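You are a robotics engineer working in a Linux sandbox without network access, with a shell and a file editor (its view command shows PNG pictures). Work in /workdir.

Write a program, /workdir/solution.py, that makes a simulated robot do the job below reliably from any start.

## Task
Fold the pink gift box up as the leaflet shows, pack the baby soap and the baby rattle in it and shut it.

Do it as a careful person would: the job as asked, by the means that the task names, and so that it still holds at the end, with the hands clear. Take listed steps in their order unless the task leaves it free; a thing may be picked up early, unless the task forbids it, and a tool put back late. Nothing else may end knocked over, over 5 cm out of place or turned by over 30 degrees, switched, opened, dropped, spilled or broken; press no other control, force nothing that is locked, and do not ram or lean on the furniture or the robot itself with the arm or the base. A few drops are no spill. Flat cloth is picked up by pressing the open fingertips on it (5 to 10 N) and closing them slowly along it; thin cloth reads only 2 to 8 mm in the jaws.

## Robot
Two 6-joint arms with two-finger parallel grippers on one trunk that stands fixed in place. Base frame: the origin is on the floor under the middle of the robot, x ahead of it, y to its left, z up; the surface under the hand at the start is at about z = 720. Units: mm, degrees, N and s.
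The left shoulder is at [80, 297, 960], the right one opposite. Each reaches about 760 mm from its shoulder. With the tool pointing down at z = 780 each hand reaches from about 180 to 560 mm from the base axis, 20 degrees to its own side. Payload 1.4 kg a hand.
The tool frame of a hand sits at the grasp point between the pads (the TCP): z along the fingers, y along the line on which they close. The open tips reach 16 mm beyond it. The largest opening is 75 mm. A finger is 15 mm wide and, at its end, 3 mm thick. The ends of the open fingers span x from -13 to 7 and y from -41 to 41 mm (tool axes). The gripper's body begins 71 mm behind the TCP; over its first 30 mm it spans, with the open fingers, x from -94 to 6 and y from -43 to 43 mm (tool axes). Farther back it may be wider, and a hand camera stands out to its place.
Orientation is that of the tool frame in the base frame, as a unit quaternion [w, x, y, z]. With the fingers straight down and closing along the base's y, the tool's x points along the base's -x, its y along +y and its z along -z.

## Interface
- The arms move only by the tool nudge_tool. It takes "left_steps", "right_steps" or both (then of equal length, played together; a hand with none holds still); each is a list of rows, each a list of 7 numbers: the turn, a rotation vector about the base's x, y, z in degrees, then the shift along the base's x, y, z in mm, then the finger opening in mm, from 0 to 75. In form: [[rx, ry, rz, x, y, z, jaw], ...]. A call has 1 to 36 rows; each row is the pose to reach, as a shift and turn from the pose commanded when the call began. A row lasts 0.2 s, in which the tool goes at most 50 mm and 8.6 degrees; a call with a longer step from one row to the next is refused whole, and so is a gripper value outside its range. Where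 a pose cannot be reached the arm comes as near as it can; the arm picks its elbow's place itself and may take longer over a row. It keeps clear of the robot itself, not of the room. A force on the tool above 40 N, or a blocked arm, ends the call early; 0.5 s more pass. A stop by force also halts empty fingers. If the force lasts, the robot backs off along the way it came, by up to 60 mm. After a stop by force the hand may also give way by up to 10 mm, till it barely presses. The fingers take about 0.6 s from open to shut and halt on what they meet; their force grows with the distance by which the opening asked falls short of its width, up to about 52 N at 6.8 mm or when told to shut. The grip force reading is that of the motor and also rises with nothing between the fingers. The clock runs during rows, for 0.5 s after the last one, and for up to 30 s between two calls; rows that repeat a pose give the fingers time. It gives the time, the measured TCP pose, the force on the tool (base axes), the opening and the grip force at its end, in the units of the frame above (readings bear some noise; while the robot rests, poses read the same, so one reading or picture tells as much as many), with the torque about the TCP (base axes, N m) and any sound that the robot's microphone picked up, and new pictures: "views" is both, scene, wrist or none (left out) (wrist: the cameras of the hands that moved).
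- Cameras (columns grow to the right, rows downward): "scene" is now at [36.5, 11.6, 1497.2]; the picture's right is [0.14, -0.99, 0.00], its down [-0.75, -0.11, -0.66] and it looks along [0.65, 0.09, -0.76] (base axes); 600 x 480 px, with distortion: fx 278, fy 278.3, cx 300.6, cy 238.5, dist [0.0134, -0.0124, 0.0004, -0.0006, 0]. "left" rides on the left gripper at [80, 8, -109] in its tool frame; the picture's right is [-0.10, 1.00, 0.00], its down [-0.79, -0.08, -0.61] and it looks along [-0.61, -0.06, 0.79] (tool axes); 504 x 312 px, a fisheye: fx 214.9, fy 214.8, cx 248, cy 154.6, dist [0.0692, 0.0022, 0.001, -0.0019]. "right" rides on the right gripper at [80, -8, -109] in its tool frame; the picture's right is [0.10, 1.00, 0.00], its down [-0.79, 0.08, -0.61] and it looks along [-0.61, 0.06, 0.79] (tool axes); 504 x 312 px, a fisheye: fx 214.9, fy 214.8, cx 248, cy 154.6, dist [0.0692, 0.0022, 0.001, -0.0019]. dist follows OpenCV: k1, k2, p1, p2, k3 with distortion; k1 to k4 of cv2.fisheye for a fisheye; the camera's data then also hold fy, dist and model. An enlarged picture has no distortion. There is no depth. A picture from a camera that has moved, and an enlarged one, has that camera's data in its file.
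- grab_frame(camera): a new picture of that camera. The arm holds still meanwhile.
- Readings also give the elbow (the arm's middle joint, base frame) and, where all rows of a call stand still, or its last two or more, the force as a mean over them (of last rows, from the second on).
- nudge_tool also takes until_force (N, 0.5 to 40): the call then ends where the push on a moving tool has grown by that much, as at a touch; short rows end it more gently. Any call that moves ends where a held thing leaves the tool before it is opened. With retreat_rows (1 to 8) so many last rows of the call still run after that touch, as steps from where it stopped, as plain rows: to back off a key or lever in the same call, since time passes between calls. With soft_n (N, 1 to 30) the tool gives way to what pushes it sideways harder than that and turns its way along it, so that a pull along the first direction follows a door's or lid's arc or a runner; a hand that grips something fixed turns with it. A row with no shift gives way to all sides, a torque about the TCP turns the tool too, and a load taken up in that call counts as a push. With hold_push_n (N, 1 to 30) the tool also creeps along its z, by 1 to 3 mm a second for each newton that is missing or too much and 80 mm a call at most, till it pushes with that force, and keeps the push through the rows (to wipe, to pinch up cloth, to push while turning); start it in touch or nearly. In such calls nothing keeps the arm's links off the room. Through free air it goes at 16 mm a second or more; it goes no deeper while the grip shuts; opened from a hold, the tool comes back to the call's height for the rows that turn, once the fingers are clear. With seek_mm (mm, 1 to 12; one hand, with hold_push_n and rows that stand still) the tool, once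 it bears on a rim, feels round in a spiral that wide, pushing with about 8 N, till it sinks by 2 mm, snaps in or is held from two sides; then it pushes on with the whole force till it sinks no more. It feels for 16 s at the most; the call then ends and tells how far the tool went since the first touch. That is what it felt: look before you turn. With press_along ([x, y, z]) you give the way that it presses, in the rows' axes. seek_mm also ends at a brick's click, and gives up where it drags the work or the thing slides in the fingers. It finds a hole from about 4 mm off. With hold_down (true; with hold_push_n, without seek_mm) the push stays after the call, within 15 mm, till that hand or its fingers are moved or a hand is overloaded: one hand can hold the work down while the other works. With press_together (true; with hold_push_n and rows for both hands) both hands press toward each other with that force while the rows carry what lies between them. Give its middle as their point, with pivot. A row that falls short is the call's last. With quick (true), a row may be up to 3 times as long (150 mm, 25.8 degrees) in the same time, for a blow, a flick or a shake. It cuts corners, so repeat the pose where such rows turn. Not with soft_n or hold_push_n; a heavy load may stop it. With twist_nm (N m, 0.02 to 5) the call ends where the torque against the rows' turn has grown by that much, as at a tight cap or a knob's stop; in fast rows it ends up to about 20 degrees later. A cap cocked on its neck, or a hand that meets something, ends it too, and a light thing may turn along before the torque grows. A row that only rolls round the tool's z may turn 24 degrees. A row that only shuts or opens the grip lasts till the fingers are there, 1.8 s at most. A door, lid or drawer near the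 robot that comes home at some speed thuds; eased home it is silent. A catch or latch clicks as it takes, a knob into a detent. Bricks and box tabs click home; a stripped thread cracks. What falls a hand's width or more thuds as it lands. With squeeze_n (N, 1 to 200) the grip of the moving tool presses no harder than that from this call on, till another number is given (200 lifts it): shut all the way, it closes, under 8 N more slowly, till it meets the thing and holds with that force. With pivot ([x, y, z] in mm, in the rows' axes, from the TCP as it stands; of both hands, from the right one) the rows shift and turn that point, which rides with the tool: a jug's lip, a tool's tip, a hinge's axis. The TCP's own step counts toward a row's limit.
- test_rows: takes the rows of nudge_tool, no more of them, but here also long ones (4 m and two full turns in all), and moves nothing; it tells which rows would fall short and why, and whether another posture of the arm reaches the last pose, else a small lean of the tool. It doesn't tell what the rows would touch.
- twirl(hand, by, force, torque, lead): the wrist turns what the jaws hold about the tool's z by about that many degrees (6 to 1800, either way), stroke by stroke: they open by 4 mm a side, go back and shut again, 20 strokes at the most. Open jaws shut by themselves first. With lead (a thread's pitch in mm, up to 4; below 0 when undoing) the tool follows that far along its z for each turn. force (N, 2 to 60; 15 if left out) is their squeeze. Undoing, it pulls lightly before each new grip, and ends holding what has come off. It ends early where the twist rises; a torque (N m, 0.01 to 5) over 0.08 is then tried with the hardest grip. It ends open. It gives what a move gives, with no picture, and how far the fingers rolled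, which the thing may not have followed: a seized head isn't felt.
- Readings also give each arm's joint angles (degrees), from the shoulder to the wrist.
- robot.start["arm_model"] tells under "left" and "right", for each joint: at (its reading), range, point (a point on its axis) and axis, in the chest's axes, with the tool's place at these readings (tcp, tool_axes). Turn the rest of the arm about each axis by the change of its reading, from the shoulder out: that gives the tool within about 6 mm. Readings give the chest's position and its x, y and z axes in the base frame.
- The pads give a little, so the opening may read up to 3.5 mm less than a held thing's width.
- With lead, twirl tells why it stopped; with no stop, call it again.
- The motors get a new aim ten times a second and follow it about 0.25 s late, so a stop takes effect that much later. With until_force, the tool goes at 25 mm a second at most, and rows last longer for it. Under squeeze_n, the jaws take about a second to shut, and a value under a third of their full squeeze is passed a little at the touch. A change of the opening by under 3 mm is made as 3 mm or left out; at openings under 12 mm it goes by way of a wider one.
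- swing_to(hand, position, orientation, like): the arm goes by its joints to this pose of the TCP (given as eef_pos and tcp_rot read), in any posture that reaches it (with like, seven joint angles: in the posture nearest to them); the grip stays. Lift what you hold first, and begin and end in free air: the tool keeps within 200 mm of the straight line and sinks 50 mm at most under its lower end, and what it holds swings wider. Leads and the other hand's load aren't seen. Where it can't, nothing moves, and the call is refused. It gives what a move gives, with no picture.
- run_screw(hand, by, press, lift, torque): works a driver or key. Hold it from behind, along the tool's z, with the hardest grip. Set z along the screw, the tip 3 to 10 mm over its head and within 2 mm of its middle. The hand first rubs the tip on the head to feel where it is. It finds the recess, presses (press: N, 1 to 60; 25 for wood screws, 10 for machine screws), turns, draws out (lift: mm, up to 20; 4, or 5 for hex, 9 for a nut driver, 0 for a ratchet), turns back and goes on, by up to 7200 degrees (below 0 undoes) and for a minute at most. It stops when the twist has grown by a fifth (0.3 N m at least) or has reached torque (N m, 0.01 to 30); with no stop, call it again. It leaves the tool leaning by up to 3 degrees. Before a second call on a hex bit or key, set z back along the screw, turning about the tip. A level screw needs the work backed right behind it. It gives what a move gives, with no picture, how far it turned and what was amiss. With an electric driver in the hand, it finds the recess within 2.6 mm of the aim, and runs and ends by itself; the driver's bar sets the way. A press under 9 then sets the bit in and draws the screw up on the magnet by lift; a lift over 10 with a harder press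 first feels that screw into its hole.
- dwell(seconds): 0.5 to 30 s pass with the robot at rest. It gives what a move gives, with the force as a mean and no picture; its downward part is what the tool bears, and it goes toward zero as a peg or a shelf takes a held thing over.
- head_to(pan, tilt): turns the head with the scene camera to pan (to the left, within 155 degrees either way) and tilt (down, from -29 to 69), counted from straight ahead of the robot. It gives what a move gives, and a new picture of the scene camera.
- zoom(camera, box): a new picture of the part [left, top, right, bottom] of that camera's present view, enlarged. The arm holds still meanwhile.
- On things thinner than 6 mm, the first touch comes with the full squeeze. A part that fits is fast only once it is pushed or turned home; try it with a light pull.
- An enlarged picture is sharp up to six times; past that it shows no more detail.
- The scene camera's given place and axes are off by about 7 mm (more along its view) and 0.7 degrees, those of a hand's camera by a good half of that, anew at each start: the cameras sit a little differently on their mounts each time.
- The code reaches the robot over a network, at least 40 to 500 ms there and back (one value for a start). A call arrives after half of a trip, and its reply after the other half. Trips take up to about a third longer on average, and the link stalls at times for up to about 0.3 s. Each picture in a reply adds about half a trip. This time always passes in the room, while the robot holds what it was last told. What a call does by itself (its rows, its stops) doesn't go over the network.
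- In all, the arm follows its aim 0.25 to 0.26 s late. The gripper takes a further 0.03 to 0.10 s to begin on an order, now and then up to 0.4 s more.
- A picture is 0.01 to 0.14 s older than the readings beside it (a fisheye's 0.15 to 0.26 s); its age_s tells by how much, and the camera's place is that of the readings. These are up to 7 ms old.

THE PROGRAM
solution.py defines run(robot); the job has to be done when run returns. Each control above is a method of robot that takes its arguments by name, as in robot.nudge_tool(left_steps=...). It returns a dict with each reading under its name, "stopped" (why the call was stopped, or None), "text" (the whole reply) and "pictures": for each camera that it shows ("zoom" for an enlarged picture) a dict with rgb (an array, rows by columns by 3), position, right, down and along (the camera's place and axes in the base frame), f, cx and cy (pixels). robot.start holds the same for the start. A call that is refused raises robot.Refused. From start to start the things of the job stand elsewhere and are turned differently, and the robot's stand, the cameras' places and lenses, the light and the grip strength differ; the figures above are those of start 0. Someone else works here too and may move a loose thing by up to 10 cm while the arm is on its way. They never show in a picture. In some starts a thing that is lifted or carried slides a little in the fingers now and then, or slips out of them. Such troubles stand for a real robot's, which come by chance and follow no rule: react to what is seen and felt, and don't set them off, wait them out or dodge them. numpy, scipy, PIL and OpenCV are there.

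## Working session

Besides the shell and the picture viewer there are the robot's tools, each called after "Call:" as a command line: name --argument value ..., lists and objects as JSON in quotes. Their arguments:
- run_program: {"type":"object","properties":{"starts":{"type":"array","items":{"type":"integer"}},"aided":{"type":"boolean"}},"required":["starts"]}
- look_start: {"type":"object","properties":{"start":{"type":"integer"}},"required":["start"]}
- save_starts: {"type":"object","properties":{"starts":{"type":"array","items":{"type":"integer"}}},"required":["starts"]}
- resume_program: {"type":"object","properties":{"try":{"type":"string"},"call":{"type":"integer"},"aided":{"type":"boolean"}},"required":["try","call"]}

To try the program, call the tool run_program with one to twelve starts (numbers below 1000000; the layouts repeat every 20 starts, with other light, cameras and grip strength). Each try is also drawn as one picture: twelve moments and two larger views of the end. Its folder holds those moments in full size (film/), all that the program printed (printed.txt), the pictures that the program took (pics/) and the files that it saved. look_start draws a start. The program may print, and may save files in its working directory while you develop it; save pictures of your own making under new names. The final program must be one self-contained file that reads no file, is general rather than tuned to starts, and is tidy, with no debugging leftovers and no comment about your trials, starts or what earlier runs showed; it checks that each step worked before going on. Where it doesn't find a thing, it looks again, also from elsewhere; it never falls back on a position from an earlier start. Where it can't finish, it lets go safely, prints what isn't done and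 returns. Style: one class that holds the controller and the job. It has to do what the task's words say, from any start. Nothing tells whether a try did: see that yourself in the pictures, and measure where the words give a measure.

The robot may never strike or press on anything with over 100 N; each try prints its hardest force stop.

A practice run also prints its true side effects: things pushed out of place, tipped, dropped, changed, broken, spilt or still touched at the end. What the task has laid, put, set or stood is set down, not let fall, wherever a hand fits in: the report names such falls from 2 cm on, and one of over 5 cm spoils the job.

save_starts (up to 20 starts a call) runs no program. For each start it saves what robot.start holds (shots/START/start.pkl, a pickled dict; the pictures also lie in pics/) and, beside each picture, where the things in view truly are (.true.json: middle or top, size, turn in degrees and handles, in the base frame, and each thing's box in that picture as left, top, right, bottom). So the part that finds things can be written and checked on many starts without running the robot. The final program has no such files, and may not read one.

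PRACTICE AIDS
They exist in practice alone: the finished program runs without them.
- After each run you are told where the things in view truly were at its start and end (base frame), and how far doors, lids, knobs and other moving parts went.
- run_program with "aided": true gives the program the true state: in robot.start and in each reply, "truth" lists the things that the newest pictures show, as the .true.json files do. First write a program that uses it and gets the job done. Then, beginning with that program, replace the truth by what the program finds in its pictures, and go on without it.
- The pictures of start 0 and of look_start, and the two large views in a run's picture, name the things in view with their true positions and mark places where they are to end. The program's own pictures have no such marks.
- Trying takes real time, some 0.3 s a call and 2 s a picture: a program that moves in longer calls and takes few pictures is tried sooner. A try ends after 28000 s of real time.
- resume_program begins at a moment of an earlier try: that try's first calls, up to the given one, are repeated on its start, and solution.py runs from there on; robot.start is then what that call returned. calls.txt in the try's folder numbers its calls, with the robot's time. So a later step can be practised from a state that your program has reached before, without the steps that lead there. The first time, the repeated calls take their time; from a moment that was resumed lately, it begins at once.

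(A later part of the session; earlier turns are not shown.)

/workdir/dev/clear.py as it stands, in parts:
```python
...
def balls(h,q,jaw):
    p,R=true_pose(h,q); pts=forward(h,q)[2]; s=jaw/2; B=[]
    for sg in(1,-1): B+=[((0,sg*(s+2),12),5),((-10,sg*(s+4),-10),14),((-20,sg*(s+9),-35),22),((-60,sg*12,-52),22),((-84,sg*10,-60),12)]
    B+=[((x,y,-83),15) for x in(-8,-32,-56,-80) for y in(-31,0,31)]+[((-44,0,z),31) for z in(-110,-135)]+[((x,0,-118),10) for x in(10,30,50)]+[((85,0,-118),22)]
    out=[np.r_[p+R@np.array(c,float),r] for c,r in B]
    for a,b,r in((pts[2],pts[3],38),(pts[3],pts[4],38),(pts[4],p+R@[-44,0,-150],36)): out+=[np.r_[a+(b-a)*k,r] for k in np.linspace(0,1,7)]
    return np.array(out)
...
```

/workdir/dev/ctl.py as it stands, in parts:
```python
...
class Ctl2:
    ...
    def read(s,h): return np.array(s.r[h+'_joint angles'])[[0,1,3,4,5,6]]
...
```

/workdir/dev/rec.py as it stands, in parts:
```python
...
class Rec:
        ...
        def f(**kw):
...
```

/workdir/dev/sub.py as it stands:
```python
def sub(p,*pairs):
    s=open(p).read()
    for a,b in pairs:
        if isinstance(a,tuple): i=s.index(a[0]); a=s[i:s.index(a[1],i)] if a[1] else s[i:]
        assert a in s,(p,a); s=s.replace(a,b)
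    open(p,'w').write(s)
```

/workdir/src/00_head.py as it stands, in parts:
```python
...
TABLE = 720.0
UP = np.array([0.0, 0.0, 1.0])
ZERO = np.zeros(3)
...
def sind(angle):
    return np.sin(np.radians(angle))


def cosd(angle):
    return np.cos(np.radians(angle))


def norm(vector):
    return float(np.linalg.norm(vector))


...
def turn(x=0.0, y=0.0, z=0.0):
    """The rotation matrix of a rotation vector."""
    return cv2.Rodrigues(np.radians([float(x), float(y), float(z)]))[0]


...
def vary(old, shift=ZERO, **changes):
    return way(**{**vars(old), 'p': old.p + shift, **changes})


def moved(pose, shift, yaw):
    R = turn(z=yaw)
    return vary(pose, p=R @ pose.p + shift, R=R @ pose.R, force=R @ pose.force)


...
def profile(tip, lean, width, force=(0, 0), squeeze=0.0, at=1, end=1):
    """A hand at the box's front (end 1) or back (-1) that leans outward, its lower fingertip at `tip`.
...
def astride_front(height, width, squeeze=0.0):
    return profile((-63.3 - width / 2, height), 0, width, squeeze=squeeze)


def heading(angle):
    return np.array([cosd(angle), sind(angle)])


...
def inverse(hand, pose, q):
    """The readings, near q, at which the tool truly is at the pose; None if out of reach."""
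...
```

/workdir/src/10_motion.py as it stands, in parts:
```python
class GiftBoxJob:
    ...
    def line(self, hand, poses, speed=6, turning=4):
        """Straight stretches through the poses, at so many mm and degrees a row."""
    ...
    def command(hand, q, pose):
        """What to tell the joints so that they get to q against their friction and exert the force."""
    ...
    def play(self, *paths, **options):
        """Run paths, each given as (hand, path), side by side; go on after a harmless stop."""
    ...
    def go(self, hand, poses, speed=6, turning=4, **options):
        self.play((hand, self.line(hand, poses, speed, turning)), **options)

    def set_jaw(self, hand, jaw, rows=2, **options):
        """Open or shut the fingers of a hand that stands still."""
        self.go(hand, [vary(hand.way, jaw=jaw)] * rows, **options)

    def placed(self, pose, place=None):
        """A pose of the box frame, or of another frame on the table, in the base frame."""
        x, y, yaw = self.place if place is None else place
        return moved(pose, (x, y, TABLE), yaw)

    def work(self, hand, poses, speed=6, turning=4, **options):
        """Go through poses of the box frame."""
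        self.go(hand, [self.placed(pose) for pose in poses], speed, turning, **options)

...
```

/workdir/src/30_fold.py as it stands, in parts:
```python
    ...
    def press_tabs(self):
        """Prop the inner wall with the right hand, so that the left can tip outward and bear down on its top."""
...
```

```bash
cd /workdir; cat src/45_shut.py; cat dev/j4.py dev/j3.py; cat dev/tq.sh dev/tr.sh b2.sh; head -c 1500 dev/res.py; cat dev/sub.py
```

```text
    # Shutting the lid

    @staticmethod
    def on_lid(back, lid, along, press=0.0, drag=0.0, at=-1.0, gap=0.0, heel=0.0):
        """The open right hand with its front fingertip `along` the lid and the other raised by `heel`."""
        point, outward, normal = along_panels((back, 53.1), (lid, along))
        lean = min(55, 180 - back - lid - heel)
        return profile(point - normal * (2 + gap) - SPAN * heading(lean), lean, SPAN,
                       press * normal + drag * outward, at=at, end=-1)

    def set_stop(self):
        """Bear down on the front wall with the upper finger of the left hand, the lower one before the wall."""
        hand, stop = self.left, profile((-72, 36.5), 62, 24, at=-1)
        self.hover(hand, vary(stop, [0, -35, 50]))
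        for _ in range(3):
            self.work(hand, [vary(stop, [0, -20, 7])], speed=15)
            self.work(hand, [vary(stop, UP * 7)] * 2 + [stop, vary(stop, force=[0, 2, -10])], speed=3)
            if self.shortfall(hand)[2] < 8:
                self.work(hand, [vary(stop, force=[0, 4, -22])])
            if self.shortfall(hand)[2] < 8:
                return stop
            self.work(hand, [vary(stop, [0, -20, -10])])
            stop = vary(stop, [0, 3, 0])
        raise RuntimeError('the left hand slips off the front wall')

    def lower_lid(self):
        """With the left hand as a stop at the front wall, push the lid over till its wings are in."""
        left, right, lid = self.left, self.right, self.angles['lid']
        stop = self.set_stop()
        self.unsure = {'back': (30, 92), 'lid': (0, 96), 'flap': (10, 80)}
        self.swing(right, self.placed(self.on_lid(54, lid, 72, gap=45)))
        self.work(right, [self.on_lid(54, lid, 72)], speed=12)
        self.work(left, [vary(stop, force=[0, 7, -22])])
        self.work(right, [self.on_lid(back, max(lid, bent), 72, press, heel=4)
                          for back, bent, press in ((65, 5, 1), (75, 10, 1.5), (85, 16, 2), (90, 22, 2.4))])
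        self.work(right, [self.on_lid(90, angle, 66.5 + angle / 4, 3, 1, heel=4) for angle in (30, 40, 50, 58)])
        _, y, z = self.fingertip(right, -1)
        along = 81 + np.clip(8 - (66.7 - y) * sind(58) - (z - 54.7) * cosd(58), -5, 15)
        self.work(right, [self.on_lid(90, 60, along, 3, 1, heel=heel) for heel in (4, 0)])
        self.work(right, [self.on_lid(90, 60, along, 6, at=0), self.pin_lid(60, 0)])
        self.angles.update(back=90, lid=60)
        self.work(left, [vary(stop, force=[0, 4, -12]), stop, vary(stop, [0, -45, 15]), vary(stop, [0, -50, 62])], 12)

    def pin_lid(self, lid, flap):
        """The right hand pins the box at the lid's hinge, the harder the farther the flap is bent."""
        press = np.interp(flap, [80, 104], [9, 19])
        return self.on_lid(90, lid, 84, press, np.interp(flap, [80, 104], [-2, -1]), 1 - 4.4 / press)

    def check_pin(self):
        """Make sure that the right hand's rear finger is on the lid and that the lid is still half open."""
        rear, front = self.fingertip(self.right, 1), self.fingertip(self.right, -1)
        if rear[1] > 67 or rear[2] < 51 or front[2] < 85:
            raise RuntimeError('the right hand has slipped on the lid')

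    def tuck_flap(self):
        """Bend the flap under with the left hand while the right lowers it past the front wall."""
        left, right, rest, lean = self.left, self.right, self.angles['flap'], 62

        def tuck(lid, flap, gap=0, share=1.0):
            point, _, normal = (v * [-1, 1] for v in along_panels((90, 53.1), (lid, 122.8), (flap, 36)))
            slope, ahead = lid + flap - 90, np.interp(flap, [rest, 80, 95, 104], [5, 14, 10, 0])
            force = share * 0.17 * np.clip(flap - rest, 0, 0.4 * flap + 9) / cosd(ahead) * heading(slope + ahead - 90)
            tip = point - 3 * normal - np.interp(slope - lean, [-8, 8], [0, 5.2]) * heading(lean)
            return profile(tip - gap * heading(lean - 90), lean, 5.2, force, at=0)

        def together(tucks, pins):
            self.play((left, self.line(left, map(self.placed, tucks), 99, 99)),
                      (right, self.line(right, map(self.placed, pins), 99, 99)))

        self.unsure = {'back': (30, 92), 'lid': (0, 96), 'flap': (0, 110)}
        self.work(left, [vary(tuck(60, rest, 20), UP * 10), vary(tuck(60, rest), UP * 4)], speed=12)
        for low, high in ((rest, 75), (75, 90), (90, 104)):
            flaps = np.linspace(low, high, 6)[1:]
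            together([tuck(60, flap) for flap in flaps], [self.pin_lid(60, flap) for flap in flaps])
            if high < 100:
                self.check_pin()
        for lids in np.split(np.linspace(61.5, 72, 8), 2):
            together([tuck(lid, 104.5) for lid in lids], [self.pin_lid(lid, 104) for lid in lids])
        together([tuck(72, 100, 3, share) for share in (0.7, 0.4, 0.1)]
                 + [vary(tuck(72, 100, gap, 0), UP * gap * 0.4) for gap in (12, 25, 45)],
                 [self.pin_lid(74, flap) for flap in (98, 90, 80, 80, 80, 80)])
        self.angles.update(lid=74, flap=98)

    def press_lid(self):
        self.unsure = {'back': (30, 92), 'lid': (0, 96)}
        self.work(self.right, [self.on_lid(90, lid, 84, 11, at=0) for lid in (78, 84, 90, 90)])
        self.work(self.right, [self.on_lid(90, 90, 84), self.on_lid(90, 90, 84, gap=70)], speed=10)
        self.angles.update(back=88, lid=93, flap=87)

def job(s,r):
    trace(s,r); s.camera(); s.heard=''
    s.push_over(); s.roll_over(); s.camera(); s.press_tabs(); s.park(s.right); s.park(s.left); s.look(); print(repr(s.heard))
def job(s,r):
    trace(s,r); s.run()
#!/bin/bash
# tq.sh RUN [grep]: compact trace
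egrep "${2:-.}" /workdir/runs/$1/trace.txt | sed 's/  */ /g; s/\[ /[/g; s/\. / /g; s/\.\]/]/g; s/^\([0-9]*\) [0-9]* \([a-z]\)[a-z_]*:/\1 \2/' | cut -c1-${W:-170}
#!/bin/bash
# tr.sh RUN FROM TO [grep]
awk -v a=$2 -v b=$3 '$1>=a && $1<=b' /workdir/runs/$1/trace.txt | egrep "${4:-.}" | sed 's/  */ /g; s/\[ /[/g; s/\. / /g; s/\.\]/]/g; s/top=82([0-9]*) //; s/inner=98([0-9]*) //' | cut -c1-${W:-190}
#!/bin/bash
cd /workdir; ./b.sh src/*.py dev/rec.py dev/trace.py "$@"

RES='eJzNnQdYE0v38OkiKiIidg32AkggQECvs4oarHRU0CsowRARkARRVKqgIqBIbNh7QyxgRZ1Yrl0EURG7YkNUuHZsfLs7sxAgJMF77/v99+FhszszZ87Mzsye7PnlbLTW8vuxavQ2T9KLRyzOsqI28nOStkjsK+ZLqI+NBXxfv0nisNAgSZJxUNj0kNnmk6YEh/LNp4cFigN8Q0N9Z0uSmk4K5U8JDhKJQ8OmiCVpkiRtOqckqVGQH8qSJhmpFi9xUJ8sWSBxlfQaqT5Sc6RmgkSgm6TtJ54dwqcKafhzJYsWonTNJPUBkjFjxoyoJDf630g1sWTyIgfHxR83CS5WloHKOQVrBrebB55Hf2t+ztAL5B/MK9luOA/OkRZJD5HpZx+Ee7aMC4VDo5bzbVd7wSFTo1q2Dw8FOsG6b1+S6RJSXJIe3TqRIMBfLBE0EuhRSgqaVqlIHhgtcmjz9aB9031r1Ig/1NvvvdxHn1Br6zS3q7GBlBahHRLoO4WvoPRB8VdPh/RwQufOuH6tlw8kzg9Jj3yd5U/QpXV8g6YG8kV0V2tN9hWRgrSTdERTfAN9Q8k+EbSo2SuCVnX7xEFXDW+SBDJXkrZ/aHAQ2Zy+AnMH3Q/+Zp46PQYAlKQpDg7BCU0n84acHHfnFC4TEBTED8VJcV1HxQZm9yFQEqnVlGk4pc1B/S6DGk9gpAUG+OGE+HXDk2J2uOIELf9AX6YeN72+XX/ZG+EUvdCAqQIxSxTgx8fpeS3zBnVy8yRqpIcHBE1llImw08td0xGXb47S6Ray+L6MxlMG3Ds0zJMRoo8yUXrL5Elfamz+6akHztM4kO9fQ4+Lq07d13ByrZEso0bnzy/8Rs0dgtXQp5Nra7FD903uvfFMDc3oPLWUGOcw8dtnR6xoWJJOWJAoLJSaaEna5EgM9ZMkqVEffYP8RJKJkl70qAjync4n+5QSR+5olUeqJ2kJgqfLG3U6aNRZbA35Q6+wq630c68JS858akuQ/3pN6DyOeONytFO8txtBp2/xJByfRBhlLrBBY1knMGB6gFgkR6zGSB1ythotdPChR5rPZCm9j+YT9F7qgY6JiehYTRefr5Uu9aiZzvIncLmq8kiRkOCAILmK6NDLBtnCpUjQGFxBKHHtKrkdTSLSV1ObGzoeIMIVphD06ibyQukVInTcNg3l6xCGjvtGoOMeaSjf+HCs6By0/5VK+FObfnV+Ot+MVKS4lu8svipq197K4afvtoEJvYpgG27ivrjAt4BJaej5q/odHq8nj9/MDxnwrUcRyDr0ttMXo3mw8JYw8tSoeOD8IF1t3o9Z8N7jH8lTmXVQUzwlRMESRgvmhqKmsiNQ06+n4CaLg4MD5RVmmux4NNJ2VevKMnjtmKHGwKJ4mPRlXfNnDvFwglHM+uJv8dAr2HrDJFKV8HO+b/r1nQ1OJGe0aG8SD+IeDZjgtmE2ILbljidVhWi95YeGBofKqa8pUtZn5sNpIuuLuadef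 sub(p,*pairs):
    s=open(p).read()
    for a,b in pairs:
        if isinstance(a,tuple): i=s.index(a[0]); a=s[i:s.index(a[1],i)] if a[1] else s[i:]
        assert a in s,(p,a); s=s.replace(a,b)
    open(p,'w').write(s)
```

```bash
cd /workdir; ls runs | tail -8; W=200 dev/tq.sh 051_start17 | sed -n 12,60p; cat dev/t41.py; grep -n "def press_tabs" -A32 dev/src_050/30_fold.py
```

```text
050_start13
050_start14
050_start16
050_start17
050_start19
050_start6
051_start17
052_start17
547 r1126 l [-19 -65 40][-19 -24 62] j46 g1 F[4 -7 6] [372 35 -179] inner=77.3 top=12.8 eFL=91.4 
549 r1128 l [-18 -69 21][-18 -27 20] j40 g30 F[4 -4 5] [372 38 -179] eFR=89.5 inner=127.4 top=4.8 front=89.8 sR=85.3 eFL=89.6 
550 r1129 l [-19 -70 18][-19 -31 17] j38 g32 F[-2 1 1] [372 38 -179] inner=130.2 top=6.7 
551 r1130 l [-19 -69 15][-19 -34 14] j34 g34 F[-2 1 -1] [372 38 -179] top=12.1 sR=86.2 
552 r1131 l [-19 -68 15][-19 -40 15] j28 g24 F[-7 4 -5] [372 38 -179] inner=128.9 top=24.9 front=90.4 sR=86.7 
553 r1132 l [-20 -68 15][-20 -59 15] j8 g43 F[-5 1 -6] [372 38 -179] eFR=90 inner=122.3 top=57 sR=87.6 sL=88 
554 r1133 l [-19 -69 14][-19 -59 14] j8 g43 F[-5 3 2] [372 38 -179] inner=121.7 top=57.7 
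556 p1146 r [-1 74 96][4 76 96] j4 g0 F[1 0 -1] [372 38 -179] inner=121.1 top=58.3 
557 p1147 r [45 36 111][49 49 99] j17 g0 F[-4 -2 -2] [372 38 -179] 
558 p1148 r [28 -36 33][31 -23 20] j17 g0 F[2 2 2] [372 38 -179] back=-0.5 
559 p1149 r [17 -62 16][21 -48 2] j19 g0 F[3 8 27] [372 41 -179] inner=120.5 top=59 back=0 
560 p1151 l [-19 -72 15][-19 -62 14] j8 g44 F[-2 2 -6] [372 41 -179] 
561 p1152 l [-21 -78 20][-20 -53 20] j24 g0 F[-1 1 -3] [372 41 -179] inner=119.2 top=57.9 
562 p1153 l [-23 -76 72][-23 -51 72] j24 g0 F[1 0 -1] [372 42 -179] 
563 p1155 l [-44 -62 65][-45 -60 65] j1 g0 F[0 0 2] [372 42 -180] 
564 p1156 l [-42 -61 58][-44 -59 58] j1 g1 F[-2 -4 19] [372 42 -180] inner=109.8 top=68.5 sR=88.3 eFL=90.1 
565 p1157 l [-39 -61 52][-40 -60 52] j1 g1 F[-2 -3 35] [372 42 -180] 
566 p1158 l [-44 -61 62][-45 -60 62] j1 g0 F[1 0 -2] [372 42 -180] inner=111.8 top=65.8 eFL=89.6 
567 p1155 l [-43 -59 64][-44 -58 64] j1 g0 F[0 0 2] [372 42 -180] inner=112.3 top=65.3 
568 p1156 l [-40 -59 57][-41 -58 57] j0 g45 F[0 -6 18] [372 42 -180] inner=109.7 top=68.6 eFL=90.1 
569 p1157 l [-37 -59 48][-37 -58 48] j0 g46 F[-2 -5 32] [372 42 -180] inner=99 top=80.1 sR=88.8 sL=88.8 click, click
570 p1158 l [-40 -59 55][-41 -58 55] j0 g46 F[0 -1 -6] [372 42 -180] inner=100.5 top=78.6 front=89.6 eFL=89.6 
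571 p1161 l [-41 -68 61][-41 -68 61] j0 g46 F[2 -2 -16] [375 48 -177] 1 inner=106.8 top=72.1 eBL=84.3 
572 p1162 r [38 30 116][42 45 101] j20 g0 F[-2 -3 -1] [376 48 -178] eBR=80.4 eBL=72.9 wR=1 
574 1023 r [84 413 204][88 489 204] j75 g0 F[0 0 -1] [376 48 -178] 
576 1029 l [76 -427 205][76 -351 204] j75 g0 F[-3 0 0] [376 48 -178] 
578 LOOK [1] err [0.7 -3 0.5] front=89(90) top=35(72) inner=57(107) eBR=90(80) eBL=86(73) 
import sys; sys.path.insert(0,'/workdir/dev')
from off import *
src=open('/workdir/dev/clear.py').read(); exec(src[:src.index('REP=')])
D=load('runs/050_start17'); s=jobof(D,D['log'][532]['state']); s.place=np.array([371.,36,181])
def gap(lp,rp):
    B=[];Q=[]
    for h,p in zip(s.hands,(lp,rp)):
        q=inverse(h,s.placed(p),h.home)
        if q is None: return h.name+' unreachable'
        B.append(balls(h,q,p.jaw)); Q.append(np.minimum(q-h.limits[0],h.limits[1]-q).min())
    d=np.linalg.norm(B[0][:,None,:3]-B[1][None,:,:3],axis=2)-B[0][:,None,3]-B[1][None,:,3]
    i,j=np.unravel_index(d.argmin(),d.shape); f=lambda b:np.r_[((b[:3]-[*s.place[:2],TABLE])@turn(z=s.place[2])),b[3]].round()
    return round(d.min()),i,j,f(B[0][i]),f(B[1][j]),np.round(Q)
def prop(inward,up,lean=44,x=25,yaw=0):
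    p=profile((inward, up), lean, 20, end=-1); tip=p.p+p.R@TIP; R=turn(z=yaw)@p.R
    return way(tip+[x,0,0]-R@TIP,R,p.jaw)
def press(y,z,yaw=50,x=0,lean=0): return vary(pressing((x, y), 0, turn(x=lean)@turn(z=yaw) @ tool_axes([0, -1, 0]), 0), UP * (z - CARD))
if __name__=='__main__':
  hold=pressing((11, 22), 20, turn(z=14) @ tool_axes([-1, 0, 0]) @ turn(y=28))
  for z in (20,27): print('hold',gap(astride_front(z,10),hold))
  for d in (30,60,110): print('back',d,gap(astride_front(27,10),vary(hold,-d*hold.R[:,2])))
  for lean in (44,48):
    for x in (25,45):
      for yaw in (0,-15,15): print(lean,x,yaw,gap(astride_front(27,10),prop(42,5,lean,x,yaw)))
  for yaw in (0,25,35,50,-30,-50):
    for x in (0,-30): print('press',yaw,x,gap(press(-60,57,yaw,x),prop(42,5)))
274:    def press_tabs(self):
275-        """Bear down on the front wall's top, right over its tabs."""
276-        hand, pose = self.left, vary(pressing((0, -62), 30, tool_axes([-1, 0, 0]), OPEN), UP * 54)
277-        self.hover(hand, vary(pose, UP * 30, force=ZERO))
278-        self.work(hand, [vary(pose, force=ZERO)] + [pose] * 5, speed=4)
279-        self.rise(hand, 110)
280-
281-    # Raising the back wall and the lid
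282-
283-    def lift_lid(self):
284-        """Take the lid by its flap and lift it, so that a finger fits under it afterwards."""
285-        hand, flap = self.right, self.angles['flap']
286-
287-        def grip(back, width, lift=0, force=0):
288-            lean = max(-18, 90 - back - flap)
289-            point, _, normal = along_panels((back, 175.9), (90 - back - lean, 22 + lift))
290-            return profile(point - normal * width / 2, lean, width, force * heading(90 - back), at=0, end=-1)
291-
292-        start = self.angles['back']
293-        self.hover(hand, grip(start, 35, 45))
294-        self.unsure = {'back': (0, 45), 'lid': (0, 20)}
295-        self.work(hand, [grip(start, 35), grip(start, 2.4), grip(start, 2.4)], speed=12, squeeze_n=25)
296-        self.work(hand, [grip(back, 2.4, force=0.7 + back / 90) for back in np.r_[np.linspace(start, 50, 6), [50] * 3]],
297-                  16, 6)
298-        self.work(hand, [grip(35, 2.4), grip(20, 2.4), grip(20, 35), grip(20, 35, 45)], 16, 6)
299-        self.work(hand, [profile((-290, 140), 20, 5.2, end=-1)], speed=20)
300-        self.look(hand)
301-
302-    def raise_back(self):
303-        """Wedge the fingers under the lid and push it up till the back wall meets the ears."""
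304-        hand, start, lid = self.right, self.angles['back'], self.angles['lid']
305-
306-        def fingers(upper_tip, force):
```

```bash
cd /workdir; cat dev/trace.py dev/rec.py; W=200 dev/tq.sh 052_start17 | tail -22; cat dev/dry3.py
```

```text
import sys
SHORT={'right side':'sR','left side':'sL','right front ear':'eFR','left front ear':'eFL','right back ear':'eBR','left back ear':'eBL','right wing':'wR','left wing':'wL'}
def trace(s,r):
    """write a line per move / look to trace.txt"""
    f=open('trace.txt','w'); last={}
    def changes():
        o=[f'{SHORT.get(k,k)}={v:g}' for k,v in r.true.items() if k in PANELS and abs(v-last.get(k,0))>.45]; last.update({k:v for k,v in r.true.items() if k in PANELS and abs(v-last.get(k,0))>.45}); return ' '.join(o)
    def who():
        return [x for x in traceback.extract_stack() if x.filename==__FILE__ and x.name not in('work','go','play','who','swing','look','hover','wait','run','job','wrapped','rise','looked','tag','together','set_jaw','park','tr','ft','lg')][-1:]
    def tag(): w=who(); return f'{w[0].name}:{w[0].lineno}' if w else ''
    def wrapf(name):
        old=getattr(s,name)
        def wrapped(*a,**k):
            try: return old(*a,**k)
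            finally:
                if s.place is not None and 'calibrate' not in tag() and not(name=='wait' and a[0]<1):
                    hs=[p[0] for p in a] if name=='play' else []
                    print(r.n,int(s.reply['time_s']),tag(),*[f"{h.name[0]} {s.fingertip(h,1).round().astype(int)}{s.fingertip(h,-1).round().astype(int)} j{s.opening(h):.0f} g{s.reply[h.name+'_finger_force']:.0f} F{np.round(np.array(s.reply[h.name+'_ft_force'])@turn(z=s.place[2])).astype(int)}" for h in hs],r.true.get('place'),r.true.get('tilt') or '',changes(),s.reply.get('heard') or '',file=f,flush=True)
        setattr(s,name,wrapped)
    wrapf('play'); wrapf('wait')
    oldl=s.look; oldt=s.track; sh=[]
    def tr(*a): v=oldt(*a); sh.append(int(v)); return v
    s.track=tr
    def looked(*a,**k):
        sh.clear(); un=dict(s.unsure)
        try: return oldl(*a,**k)
        finally:
            print(r.n,'LOOK',tag(),sh,'err',wrap(s.place-r.true['place']) if 'place' in r.true else s.place,' '.join(f'{SHORT.get(n,n)}={s.angles[n]:.0f}({r.true.get(n,np.nan):.0f})' for n in PANELS if n in un or abs(s.angles[n]-r.true.get(n,s.angles[n]))>4),changes(),file=f,flush=True)
    s.look=looked
    oldf=s.find_thing
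    def ft(cam,th,*a):
        v=oldf(cam,th,*a); t=r.true.get(th.name[5:])
        e=wrap(th.place-[*laid_at(np.array([0,17.5 if 'soap' in th.name else 27]),(t[0],t[1],t[3]),0)[:2],t[3]]) if v and t is not None else ''
        print(r.n,'FIND',tag(),th.name,cam.hand.name if cam.hand else 'scene',v,th.place,'err',e,'true',t,file=f,flush=True); return v
    s.find_thing=ft
    oldp=s.plan_carry
    def lg(th,goals):
        v=oldp(th,goals); print(r.n,'PLAN',th.name,v and (v.width,v.grip.p,turn_of(v.grip.R@DOWN.T),np.array(v.goal),v.lift),file=f,flush=True); return v
    s.plan_carry=lg
    oldg=s.let_go
    def gone():
        e=sys.exc_info(); print(r.n,'TROUBLE',repr(e[1]),[f'{x.name}:{x.lineno}' for x in traceback.extract_tb(e[2])][1:],file=f,flush=True); print('   at call',r.n); oldg()
    s.let_go=gone
    s.__dict__['_f']=lambda:f


import pickle, copy, traceback
np.set_printoptions(precision=1, suppress=True, linewidth=170)
TN={'inner wall':'inner','wall top':'top','front wall':'front','right front ear':'right front ear','left front ear':'left front ear','right side':'right side','left side':'left side','back wall':'back','right back ear':'right back ear','left back ear':'left back ear','lid':'lid','right lid wing':'right wing','left lid wing':'left wing','lid flap':'flap'}
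class Rec:
    def __init__(s,robot): s._r=robot; s.start=robot.start; s.Refused=robot.Refused; s.log=[]; s.true={}; s.job=None; s.note(robot.start); s.n=0
    def note(s,r):
        for t in r.get('truth') or []:
            if t['name']=='pink gift box': s.true['place']=np.array([*t['centre'][:2],t['yaw']]); s.true['tilt']=t['tilt']
            elif t['name'][14:] in TN: s.true[TN[t['name'][14:]]]=t['now']
            elif t['name'].startswith('baby'): s.true[t['name'][5:]]=np.array([*t['centre'],t['yaw'],t['tilt']])
    def __getattr__(s,k):
        def f(**kw):
            before=s.job.state() if s.job else None
            r=getattr(s._r,k)(**kw); s.note(r); s.n+=1
            q={a:b for a,b in r.items() if a not in('pictures','truth')}
            q['pictures']={a:{x:y for x,y in b.items() if x!='rgb'} for a,b in (r.get('pictures') or {}).items()}
            s.log.append(dict(call=k,kw=kw,reply=q,true=dict(s.true),state=before,where=[x.name for x in traceback.extract_stack()[:-1] if x.filename==__FILE__][2:]))
            odd=[l for l in r['text'].split('\n') if l.startswith(('heard','stopped','Stopped')) or 'out of reach' in l]
            if odd or r.get('stopped'): print('NOTE',s.n,r.get('time_s'),(r.get('stopped') or '')[:90],[o[:150] for o in odd])
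            return r
        return f
__FILE__=Rec.note.__code__.co_filename
class Dev(GiftBoxJob):
    def state(s):
        d={k:v for k,v in vars(s).items() if k not in('robot','reply','hands','left','right','overview','things') and not callable(v)}
        d['hands']=[{k:v for k,v in vars(h).items() if k!='views'} for h in s.hands]
        d['places']=[t.place for t in s.things]
        if hasattr(s,'overview'): d['overview']=dict(p=s.overview.p,R=s.overview.R,lens={k:v for k,v in s.overview.lens.items() if k!='rgb'})
        return copy.deepcopy(d)
def run(robot):
    r=Rec(robot); s=Dev(r); r.job=s
    try: job(s,r)
    except BaseException as e: print('FAIL',r.n,repr(e),[f'{x.name}:{x.lineno}' for x in traceback.extract_tb(e.__traceback__)][1:])
    finally: pickle.dump(dict(log=r.log,start={k:v for k,v in robot.start.items()},end=s.state(),views=[h.views for h in s.hands]),open('rec.pkl','wb'))
537 LOOK push_over:1097 [1] err [0.3 -2.5 0.2] eFR=88(82) 
538 p1099 l [5 -193 6][4 -161 38] j44 g0 F[-1 -1 1] [371 36 -179] 
539 p1100 l [2 -169 6][2 -137 38] j44 g0 F[-2 -1 -2] [371 36 -179] 
540 p1101 l [2 -143 51][1 -111 83] j44 g1 F[-3 -5 -3] [371 36 -179] inner=30.8 top=10.6 front=17.2 
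541 p1103 l [1 -58 90][1 -27 123] j44 g0 F[2 -3 -1] [371 36 -179] eFR=88.8 inner=23.9 top=6.7 front=84.9 sR=84.6 eFL=89.1 
542 p1104 l [0 -39 45][0 -6 76] j44 g0 F[-2 -1 12] [371 36 -179] inner=107.8 top=21.5 front=86.3 sR=86.3 
543 p1105 l [1 -39 46][1 -8 77] j43 g0 F[0 4 13] [371 36 -179] inner=107.2 front=85.7 
544 p1106 l [2 -117 58][2 -84 90] j44 g0 F[0 1 2] [371 36 -179] eFR=83.1 inner=59.7 top=8.6 front=44.1 eFL=87.8 
545 r1121 l [-25 -140 60][-24 -86 114] j75 g0 F[4 1 1] [371 36 -179] 
546 r1124 l [-19 -66 39][-19 -13 93] j75 g0 F[0 -6 -4] [371 36 -179] eFR=90.4 front=90.5 sR=84.9 eFL=90.3 
547 r1126 l [-19 -65 39][-19 -25 61] j45 g1 F[3 -6 5] [372 36 -179] inner=80 top=12.4 eFL=90.8 
548 r1128 l [-19 -66 32][-19 -35 32] j30 g3 F[4 -5 8] [372 36 -179] inner=119.4 top=19.1 
550 r1129 l [-19 -66 26][-19 -36 26] j29 g2 F[0 0 8] [372 36 -179] inner=125.8 top=19.9 sR=86.1 eFL=90 
551 r1130 l [-19 -67 25][-19 -43 25] j23 g11 F[-2 -1 9] [372 36 -179] eFR=89.9 inner=126.6 top=27.1 
552 r1131 l [-19 -67 25][-19 -43 25] j23 g9 F[-4 1 -1] [372 36 -179] top=28.2 sR=86.6 
553 r1132 l [-20 -66 25][-20 -57 25] j8 g41 F[-2 0 -2] [372 36 -179] inner=122.5 top=56.7 sR=87.5 
554 r1133 l [-20 -67 25][-20 -57 25] j8 g41 F[-4 3 6] [372 36 -179] inner=121.7 top=57.6 
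556 p1152 r [-2 73 97][3 74 97] j4 g0 F[0 0 -2] [372 36 -179] inner=121.1 top=58.3 back=-0.5 
557 p1153 r [49 31 100][50 35 97] j4 g0 F[-4 -1 -2] [372 36 -179] 
558 p1154 r [28 -44 22][29 -40 18] j4 g0 F[2 3 2] [372 36 -179] 
559 p1155 r [22 -57 15][23 -53 11] j4 g0 F[2 5 2] [371 37 -179] 
560 p1156 l [-20 -64 25][-20 -55 25] j8 g41 F[-2 -7 4] r [20 -62 18][21 -59 15] j3 g0 F[4 11 0] [371 38 180] 
# kinematic dry run of the whole job on a layout: readings follow commands, looks are scripted
import pickle,sys,numpy as np,os,json,glob
G={'__name__':'x'}; exec(compile(open('/workdir/solution.py').read(),'solution.py','exec'),G); globals().update(G)
st=int(sys.argv[1]); os.makedirs(f'/tmp/dry{st}',exist_ok=True); os.chdir(f'/tmp/dry{st}')
S=pickle.load(open(f'/workdir/shots/{st}/start.pkl','rb')); T={}
for f in glob.glob(f'/workdir/shots/{st}/pics/*.true.json'):
    d=json.load(open(f)); d=d if isinstance(d,list) else d.get('things',d)
    for t in d: T[t['name']]=t
place=np.array([*T['pink gift box']['centre'][:2],T['pink gift box']['yaw']%360])
class Fake:
    Refused=KeyError
    def __init__(s): s.start=dict(S); s.t=0; s.jaw={'left':75,'right':75}
    def __getattr__(s,k):
        def f(**kw):
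            r=dict(S,pictures={},stopped=None,text='')
            s.t+=.5+.2*len(kw.get('left_steps') or kw.get('right_steps') or [])+kw.get('seconds',0); r['time_s']=s.t
            for h in JOB[0].hands:
                r[h.name+'_joint angles']=np.insert(h.q,2,0)
                if h.name+'_steps' in kw: s.jaw[h.name]=kw[h.name+'_steps'][-1][6]
                r[h.name+'_opening']=s.jaw[h.name]
            if kw.get('squeeze_n')==24: r['heard']='click'
            return r
        return f
JOB=[]
def cs(s):
    JOB.append(s); s.place=place; s.park(s.left); s.park(s.right); s.robot.true['place']=place
    for th,o in zip(s.things,(17.5,27)):
        t=T[th.name]; th.true=np.r_[laid_at(np.array([0,o]),(*t['centre'][:2],t['yaw']),0)[:2],t['yaw']]
def look(s,hand=None,slack=4):
    for n,(a,b) in s.unsure.items():
        if 'ear' in n: s.angles[n]=(88 if s.angles[n]>60 else 74 if s.angles[n]>-8 or 'left' in n else 25) if b>50 else -38
        elif a==78: s.angles[n]=90
        elif s.unsure is ROLLED: pass
        elif n=='back' and b<70: s.angles[n]=15 if b==45 else 43
        elif n=='lid' and b<30: s.angles[n]=6
        elif n in('back','lid') or (a,b)==(40,110): pass
        else: s.angles[n]=min(b,88.5 if n!='flap' else 60,s.angles[n]+(12 if n=='inner' else 24))
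    s.unsure={}
def locate(s,th):
    if th.place is None: th.place=th.true
def stands(s,thing):
    offset = (thing.outline[:, 2].min() + thing.outline[:, 2].max()) / 2
    return [(*laid_at(np.array([0, -offset]), (400,390*thing.hand.side, yaw), 0)[:2], yaw) for yaw in (90, -90, 60, 120, -60, -120, 30, 150, -30, -150, 0, 180)]
J=GiftBoxJob
J.calibrate_scene=cs; J.calibrate=lambda s,n:0; J.look=look; J.locate=locate; J.stands=stands; J.camera=lambda s,h=None:SimpleNamespace(hand=h)
J.find_thing=staticmethod(lambda *a:True); J.check_grip=lambda *a:0
if len(sys.argv)>2: exec(open(sys.argv[2]).read())
r=Fake(); G['run'](r); print('ok',st,r.t); os.system("egrep -h 'PLAN|TROUBLE' trace.txt")
```

```bash
cd /workdir; cat > dev/ed1.py <<'EOF'
import sys; sys.path.insert(0,'/workdir/dev')
from sub import sub
sub('src/30_fold.py',(('    def press_tabs(self):','    # Raising the back wall'),'''    def press_tabs(self):
        """Prop the inner wall with the right hand, so that the left can let go and bear down on the wall's top.

        Closing either hand a little drags its upper finger down harder than the wrist could push.
        """
        left, right = self.hands

        def prop(width, force=(0, 0), back=0):
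            tip = np.array([(width - 20) * cosd(44), 5]) - back * heading(-46)
            return moved(profile(tip, 44, width, force, end=-1), (20, -41.5, 0), -15)

        def cap(width, force=(0, 0)):
            return vary(profile((-68.2, 63.6 - width / sind(62)), 62, width, force, at=-1), [-30, 0, 0])

        free = vary(right.way, force=ZERO)
        self.go(right, [free, vary(free, -110 * free.R[:, 2])], speed=12)
        self.work(right, [prop(26, back=135)], 12, 7)
        self.work(right, [prop(26, back=20)], speed=12)
        self.work(right, [prop(26), prop(26, (4, -6)), prop(26, (9, -26))], speed=4)
        self.go(left, [vary(left.way, force=ZERO)] * 2)
        self.set_jaw(left, 24, 4)
        self.go(left, [vary(left.way, UP * 50)], speed=10)
        self.work(left, [vary(cap(40), [0, -25, 25])], 12, 7)
        self.work(left, [vary(cap(40), [0, -3, 8]), cap(40, (3, -4)), cap(40, (8, -14))], speed=4)
        for push in (17, 21, 25):
            self.work(right, [prop(26, (push, -13))] * 2)
            self.set_jaw(right, 21)
            self.work(left, [cap(40, (12, -25))] * 2)
            for closed in (3.5, 7, 10.5):
                self.play((left, self.line(left, [vary(left.way, jaw=38.8 - closed)] * 3)),
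                          (right, self.line(right, [vary(right.way, jaw=max(14, 21 - closed))] * 3)))
            self.work(left, [cap(40, (8, -14))])
            if 'click' in self.heard:
                break
        self.work(right, [prop(20, (3, -3)), prop(20, back=10)], speed=4)
        self.work(left, [cap(40), vary(cap(40), [0, -5, 10])], speed=4)
        self.work(left, [vary(cap(40), [0, -45, 55])], speed=15)
        self.work(right, [prop(20, back=135)], speed=15)

'''))
EOF
python3 dev/ed1.py; ./b2.sh dev/j4.py dev/res.py; cat > dev/t42.py <<'EOF'
import sys; sys.path.insert(0,'/workdir/dev')
exec(open('/workdir/dev/t41.py').read().split("def prop")[0])
def prop(width, force=(0, 0), back=0):
    tip = np.array([(width - 20) * cosd(44), 5]) - back * heading(-46)
    return moved(profile(tip, 44, width, force, end=-1), (20, -41.5, 0), -15)
def cap(width, force=(0, 0)):
    return vary(profile((-68.2, 63.6 - width / sind(62)), 62, width, force, at=-1), [-30, 0, 0])
def cgap(lp,rp):
    B=[]
    for h,p in zip(s.hands,(lp,rp)):
        p=s.placed(p); q=inverse(h,p,h.home)
        if q is None: return h.name+' unreachable'
        h.q=q; h.lag=np.zeros(6); a=s.command(h,q,p)[0]; print('   ',h.name,(a-q).round(),'margin',np.minimum(a-h.limits[0],h.limits[1]-a).min().round())
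        B.append(balls(h,a,p.jaw))
    d=np.linalg.norm(B[0][:,None,:3]-B[1][None,:,:3],axis=2)-B[0][:,None,3]-B[1][None,:,3]
    i,j=np.unravel_index(d.argmin(),d.shape); f=lambda b:np.r_[((b[:3]-[*s.place[:2],TABLE])@turn(z=s.place[2])),b[3]].round()
    return round(d.min()),i,j,f(B[0][i]),f(B[1][j])
a=vary(astride_front(27,10),[-20,0,0])
print(cgap(a,prop(26,(9,-26))))
print(cgap(vary(a,UP*50,jaw=24),prop(26,(9,-26))))
print(cgap(cap(40,(8,-14)),prop(26,(9,-26))))
print(cgap(cap(40,(8,-14)),prop(26,(17,-13))))
print(cgap(cap(40,(12,-25)),prop(26,(17,-13))))
print(cgap(cap(40,(12,-25)),prop(26,(25,-13))))
EOF
python3 dev/t42.py
```

```text
    left [0. 0. 0. 0. 0. 0.] margin 47.0
    right [ 1.  8.  3. 10. 10. -3.] margin 58.0
(59, np.int64(10), np.int64(41), array([-28., -32., 126.,  15.]), array([17., 66., 98., 38.]))
    left [0. 0. 0. 0. 0. 0.] margin 39.0
    right [ 1.  8.  3. 10. 10. -3.] margin 58.0
(66, np.int64(7), np.int64(41), array([-40., -42., 128.,  22.]), array([17., 66., 98., 38.]))
    left [ 2.  3.  1. -1. 12. -2.] margin 39.0
    right [ 1.  8.  3. 10. 10. -3.] margin 58.0
(82, np.int64(5), np.int64(2), array([-13., -59.,   0.,   5.]), array([ 50.,  25., -29.,  22.]))
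    left [ 2.  3.  1. -1. 12. -2.] margin 39.0
    right [ 2.  2. -2. -8.  2.  1.] margin 54.0
(7, np.int64(7), np.int64(1), array([-34., -90.,  36.,  22.]), array([  2., -74.,  51.,  14.]))
    left [ 3.  6.  2. -1. 22. -4.] margin 49.0
    right [ 2.  2. -2. -8.  2.  1.] margin 54.0
(16, np.int64(7), np.int64(5), array([ -19., -100.,   -2.,   22.]), array([  9., -72.,  13.,   5.]))
    left [ 3.  6.  2. -1. 22. -4.] margin 49.0
    right [  4.   1.  -4. -16.   0.   3.] margin 52.0
(10, np.int64(10), np.int64(5), array([  -9., -129.,   36.,   15.]), array([  -5., -109.,   58.,    5.]))
```

```bash
cd /workdir; python3 - <<'EOF'
import sys; sys.path.insert(0,'/workdir/dev')
from sub import sub
sub('src/30_fold.py',("return moved(profile(tip, 44, width, force, end=-1), (20, -41.5, 0), -15)","return vary(moved(profile(tip, 44, width, end=-1), (20, -41.5, 0), -15), force=[0, -force[0], force[1]])"),("at=-1), [-30, 0, 0])","at=-1), [-42, 0, 0])"))
sub('dev/t42.py',("return moved(profile(tip, 44, width, force, end=-1), (20, -41.5, 0), -15)","return vary(moved(profile(tip, 44, width, end=-1), (20, -41.5, 0), -15), force=[0, -force[0], force[1]])"),("at=-1), [-30, 0, 0])","at=-1), [-42, 0, 0])"))
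EOF
python3 dev/t42.py | grep -v margin; ./b2.sh dev/j4.py dev/res.py
```

```text
(63, np.int64(10), np.int64(41), array([-28., -32., 126.,  15.]), array([25., 66., 92., 38.]))
(71, np.int64(7), np.int64(41), array([-40., -42., 128.,  22.]), array([25., 66., 92., 38.]))
(94, np.int64(5), np.int64(21), array([-24., -59.,  -1.,   5.]), array([ 6., 51., 11., 15.]))
(31, np.int64(7), np.int64(3), array([-45., -90.,  34.,  22.]), array([ -9., -31.,  64.,  22.]))
(46, np.int64(7), np.int64(1), array([-29., -99.,  -5.,  22.]), array([ 34., -73.,  39.,  14.]))
(38, np.int64(27), np.int64(0), array([  72., -178.,   42.,   22.]), array([  45., -122.,   61.,    5.]))
```

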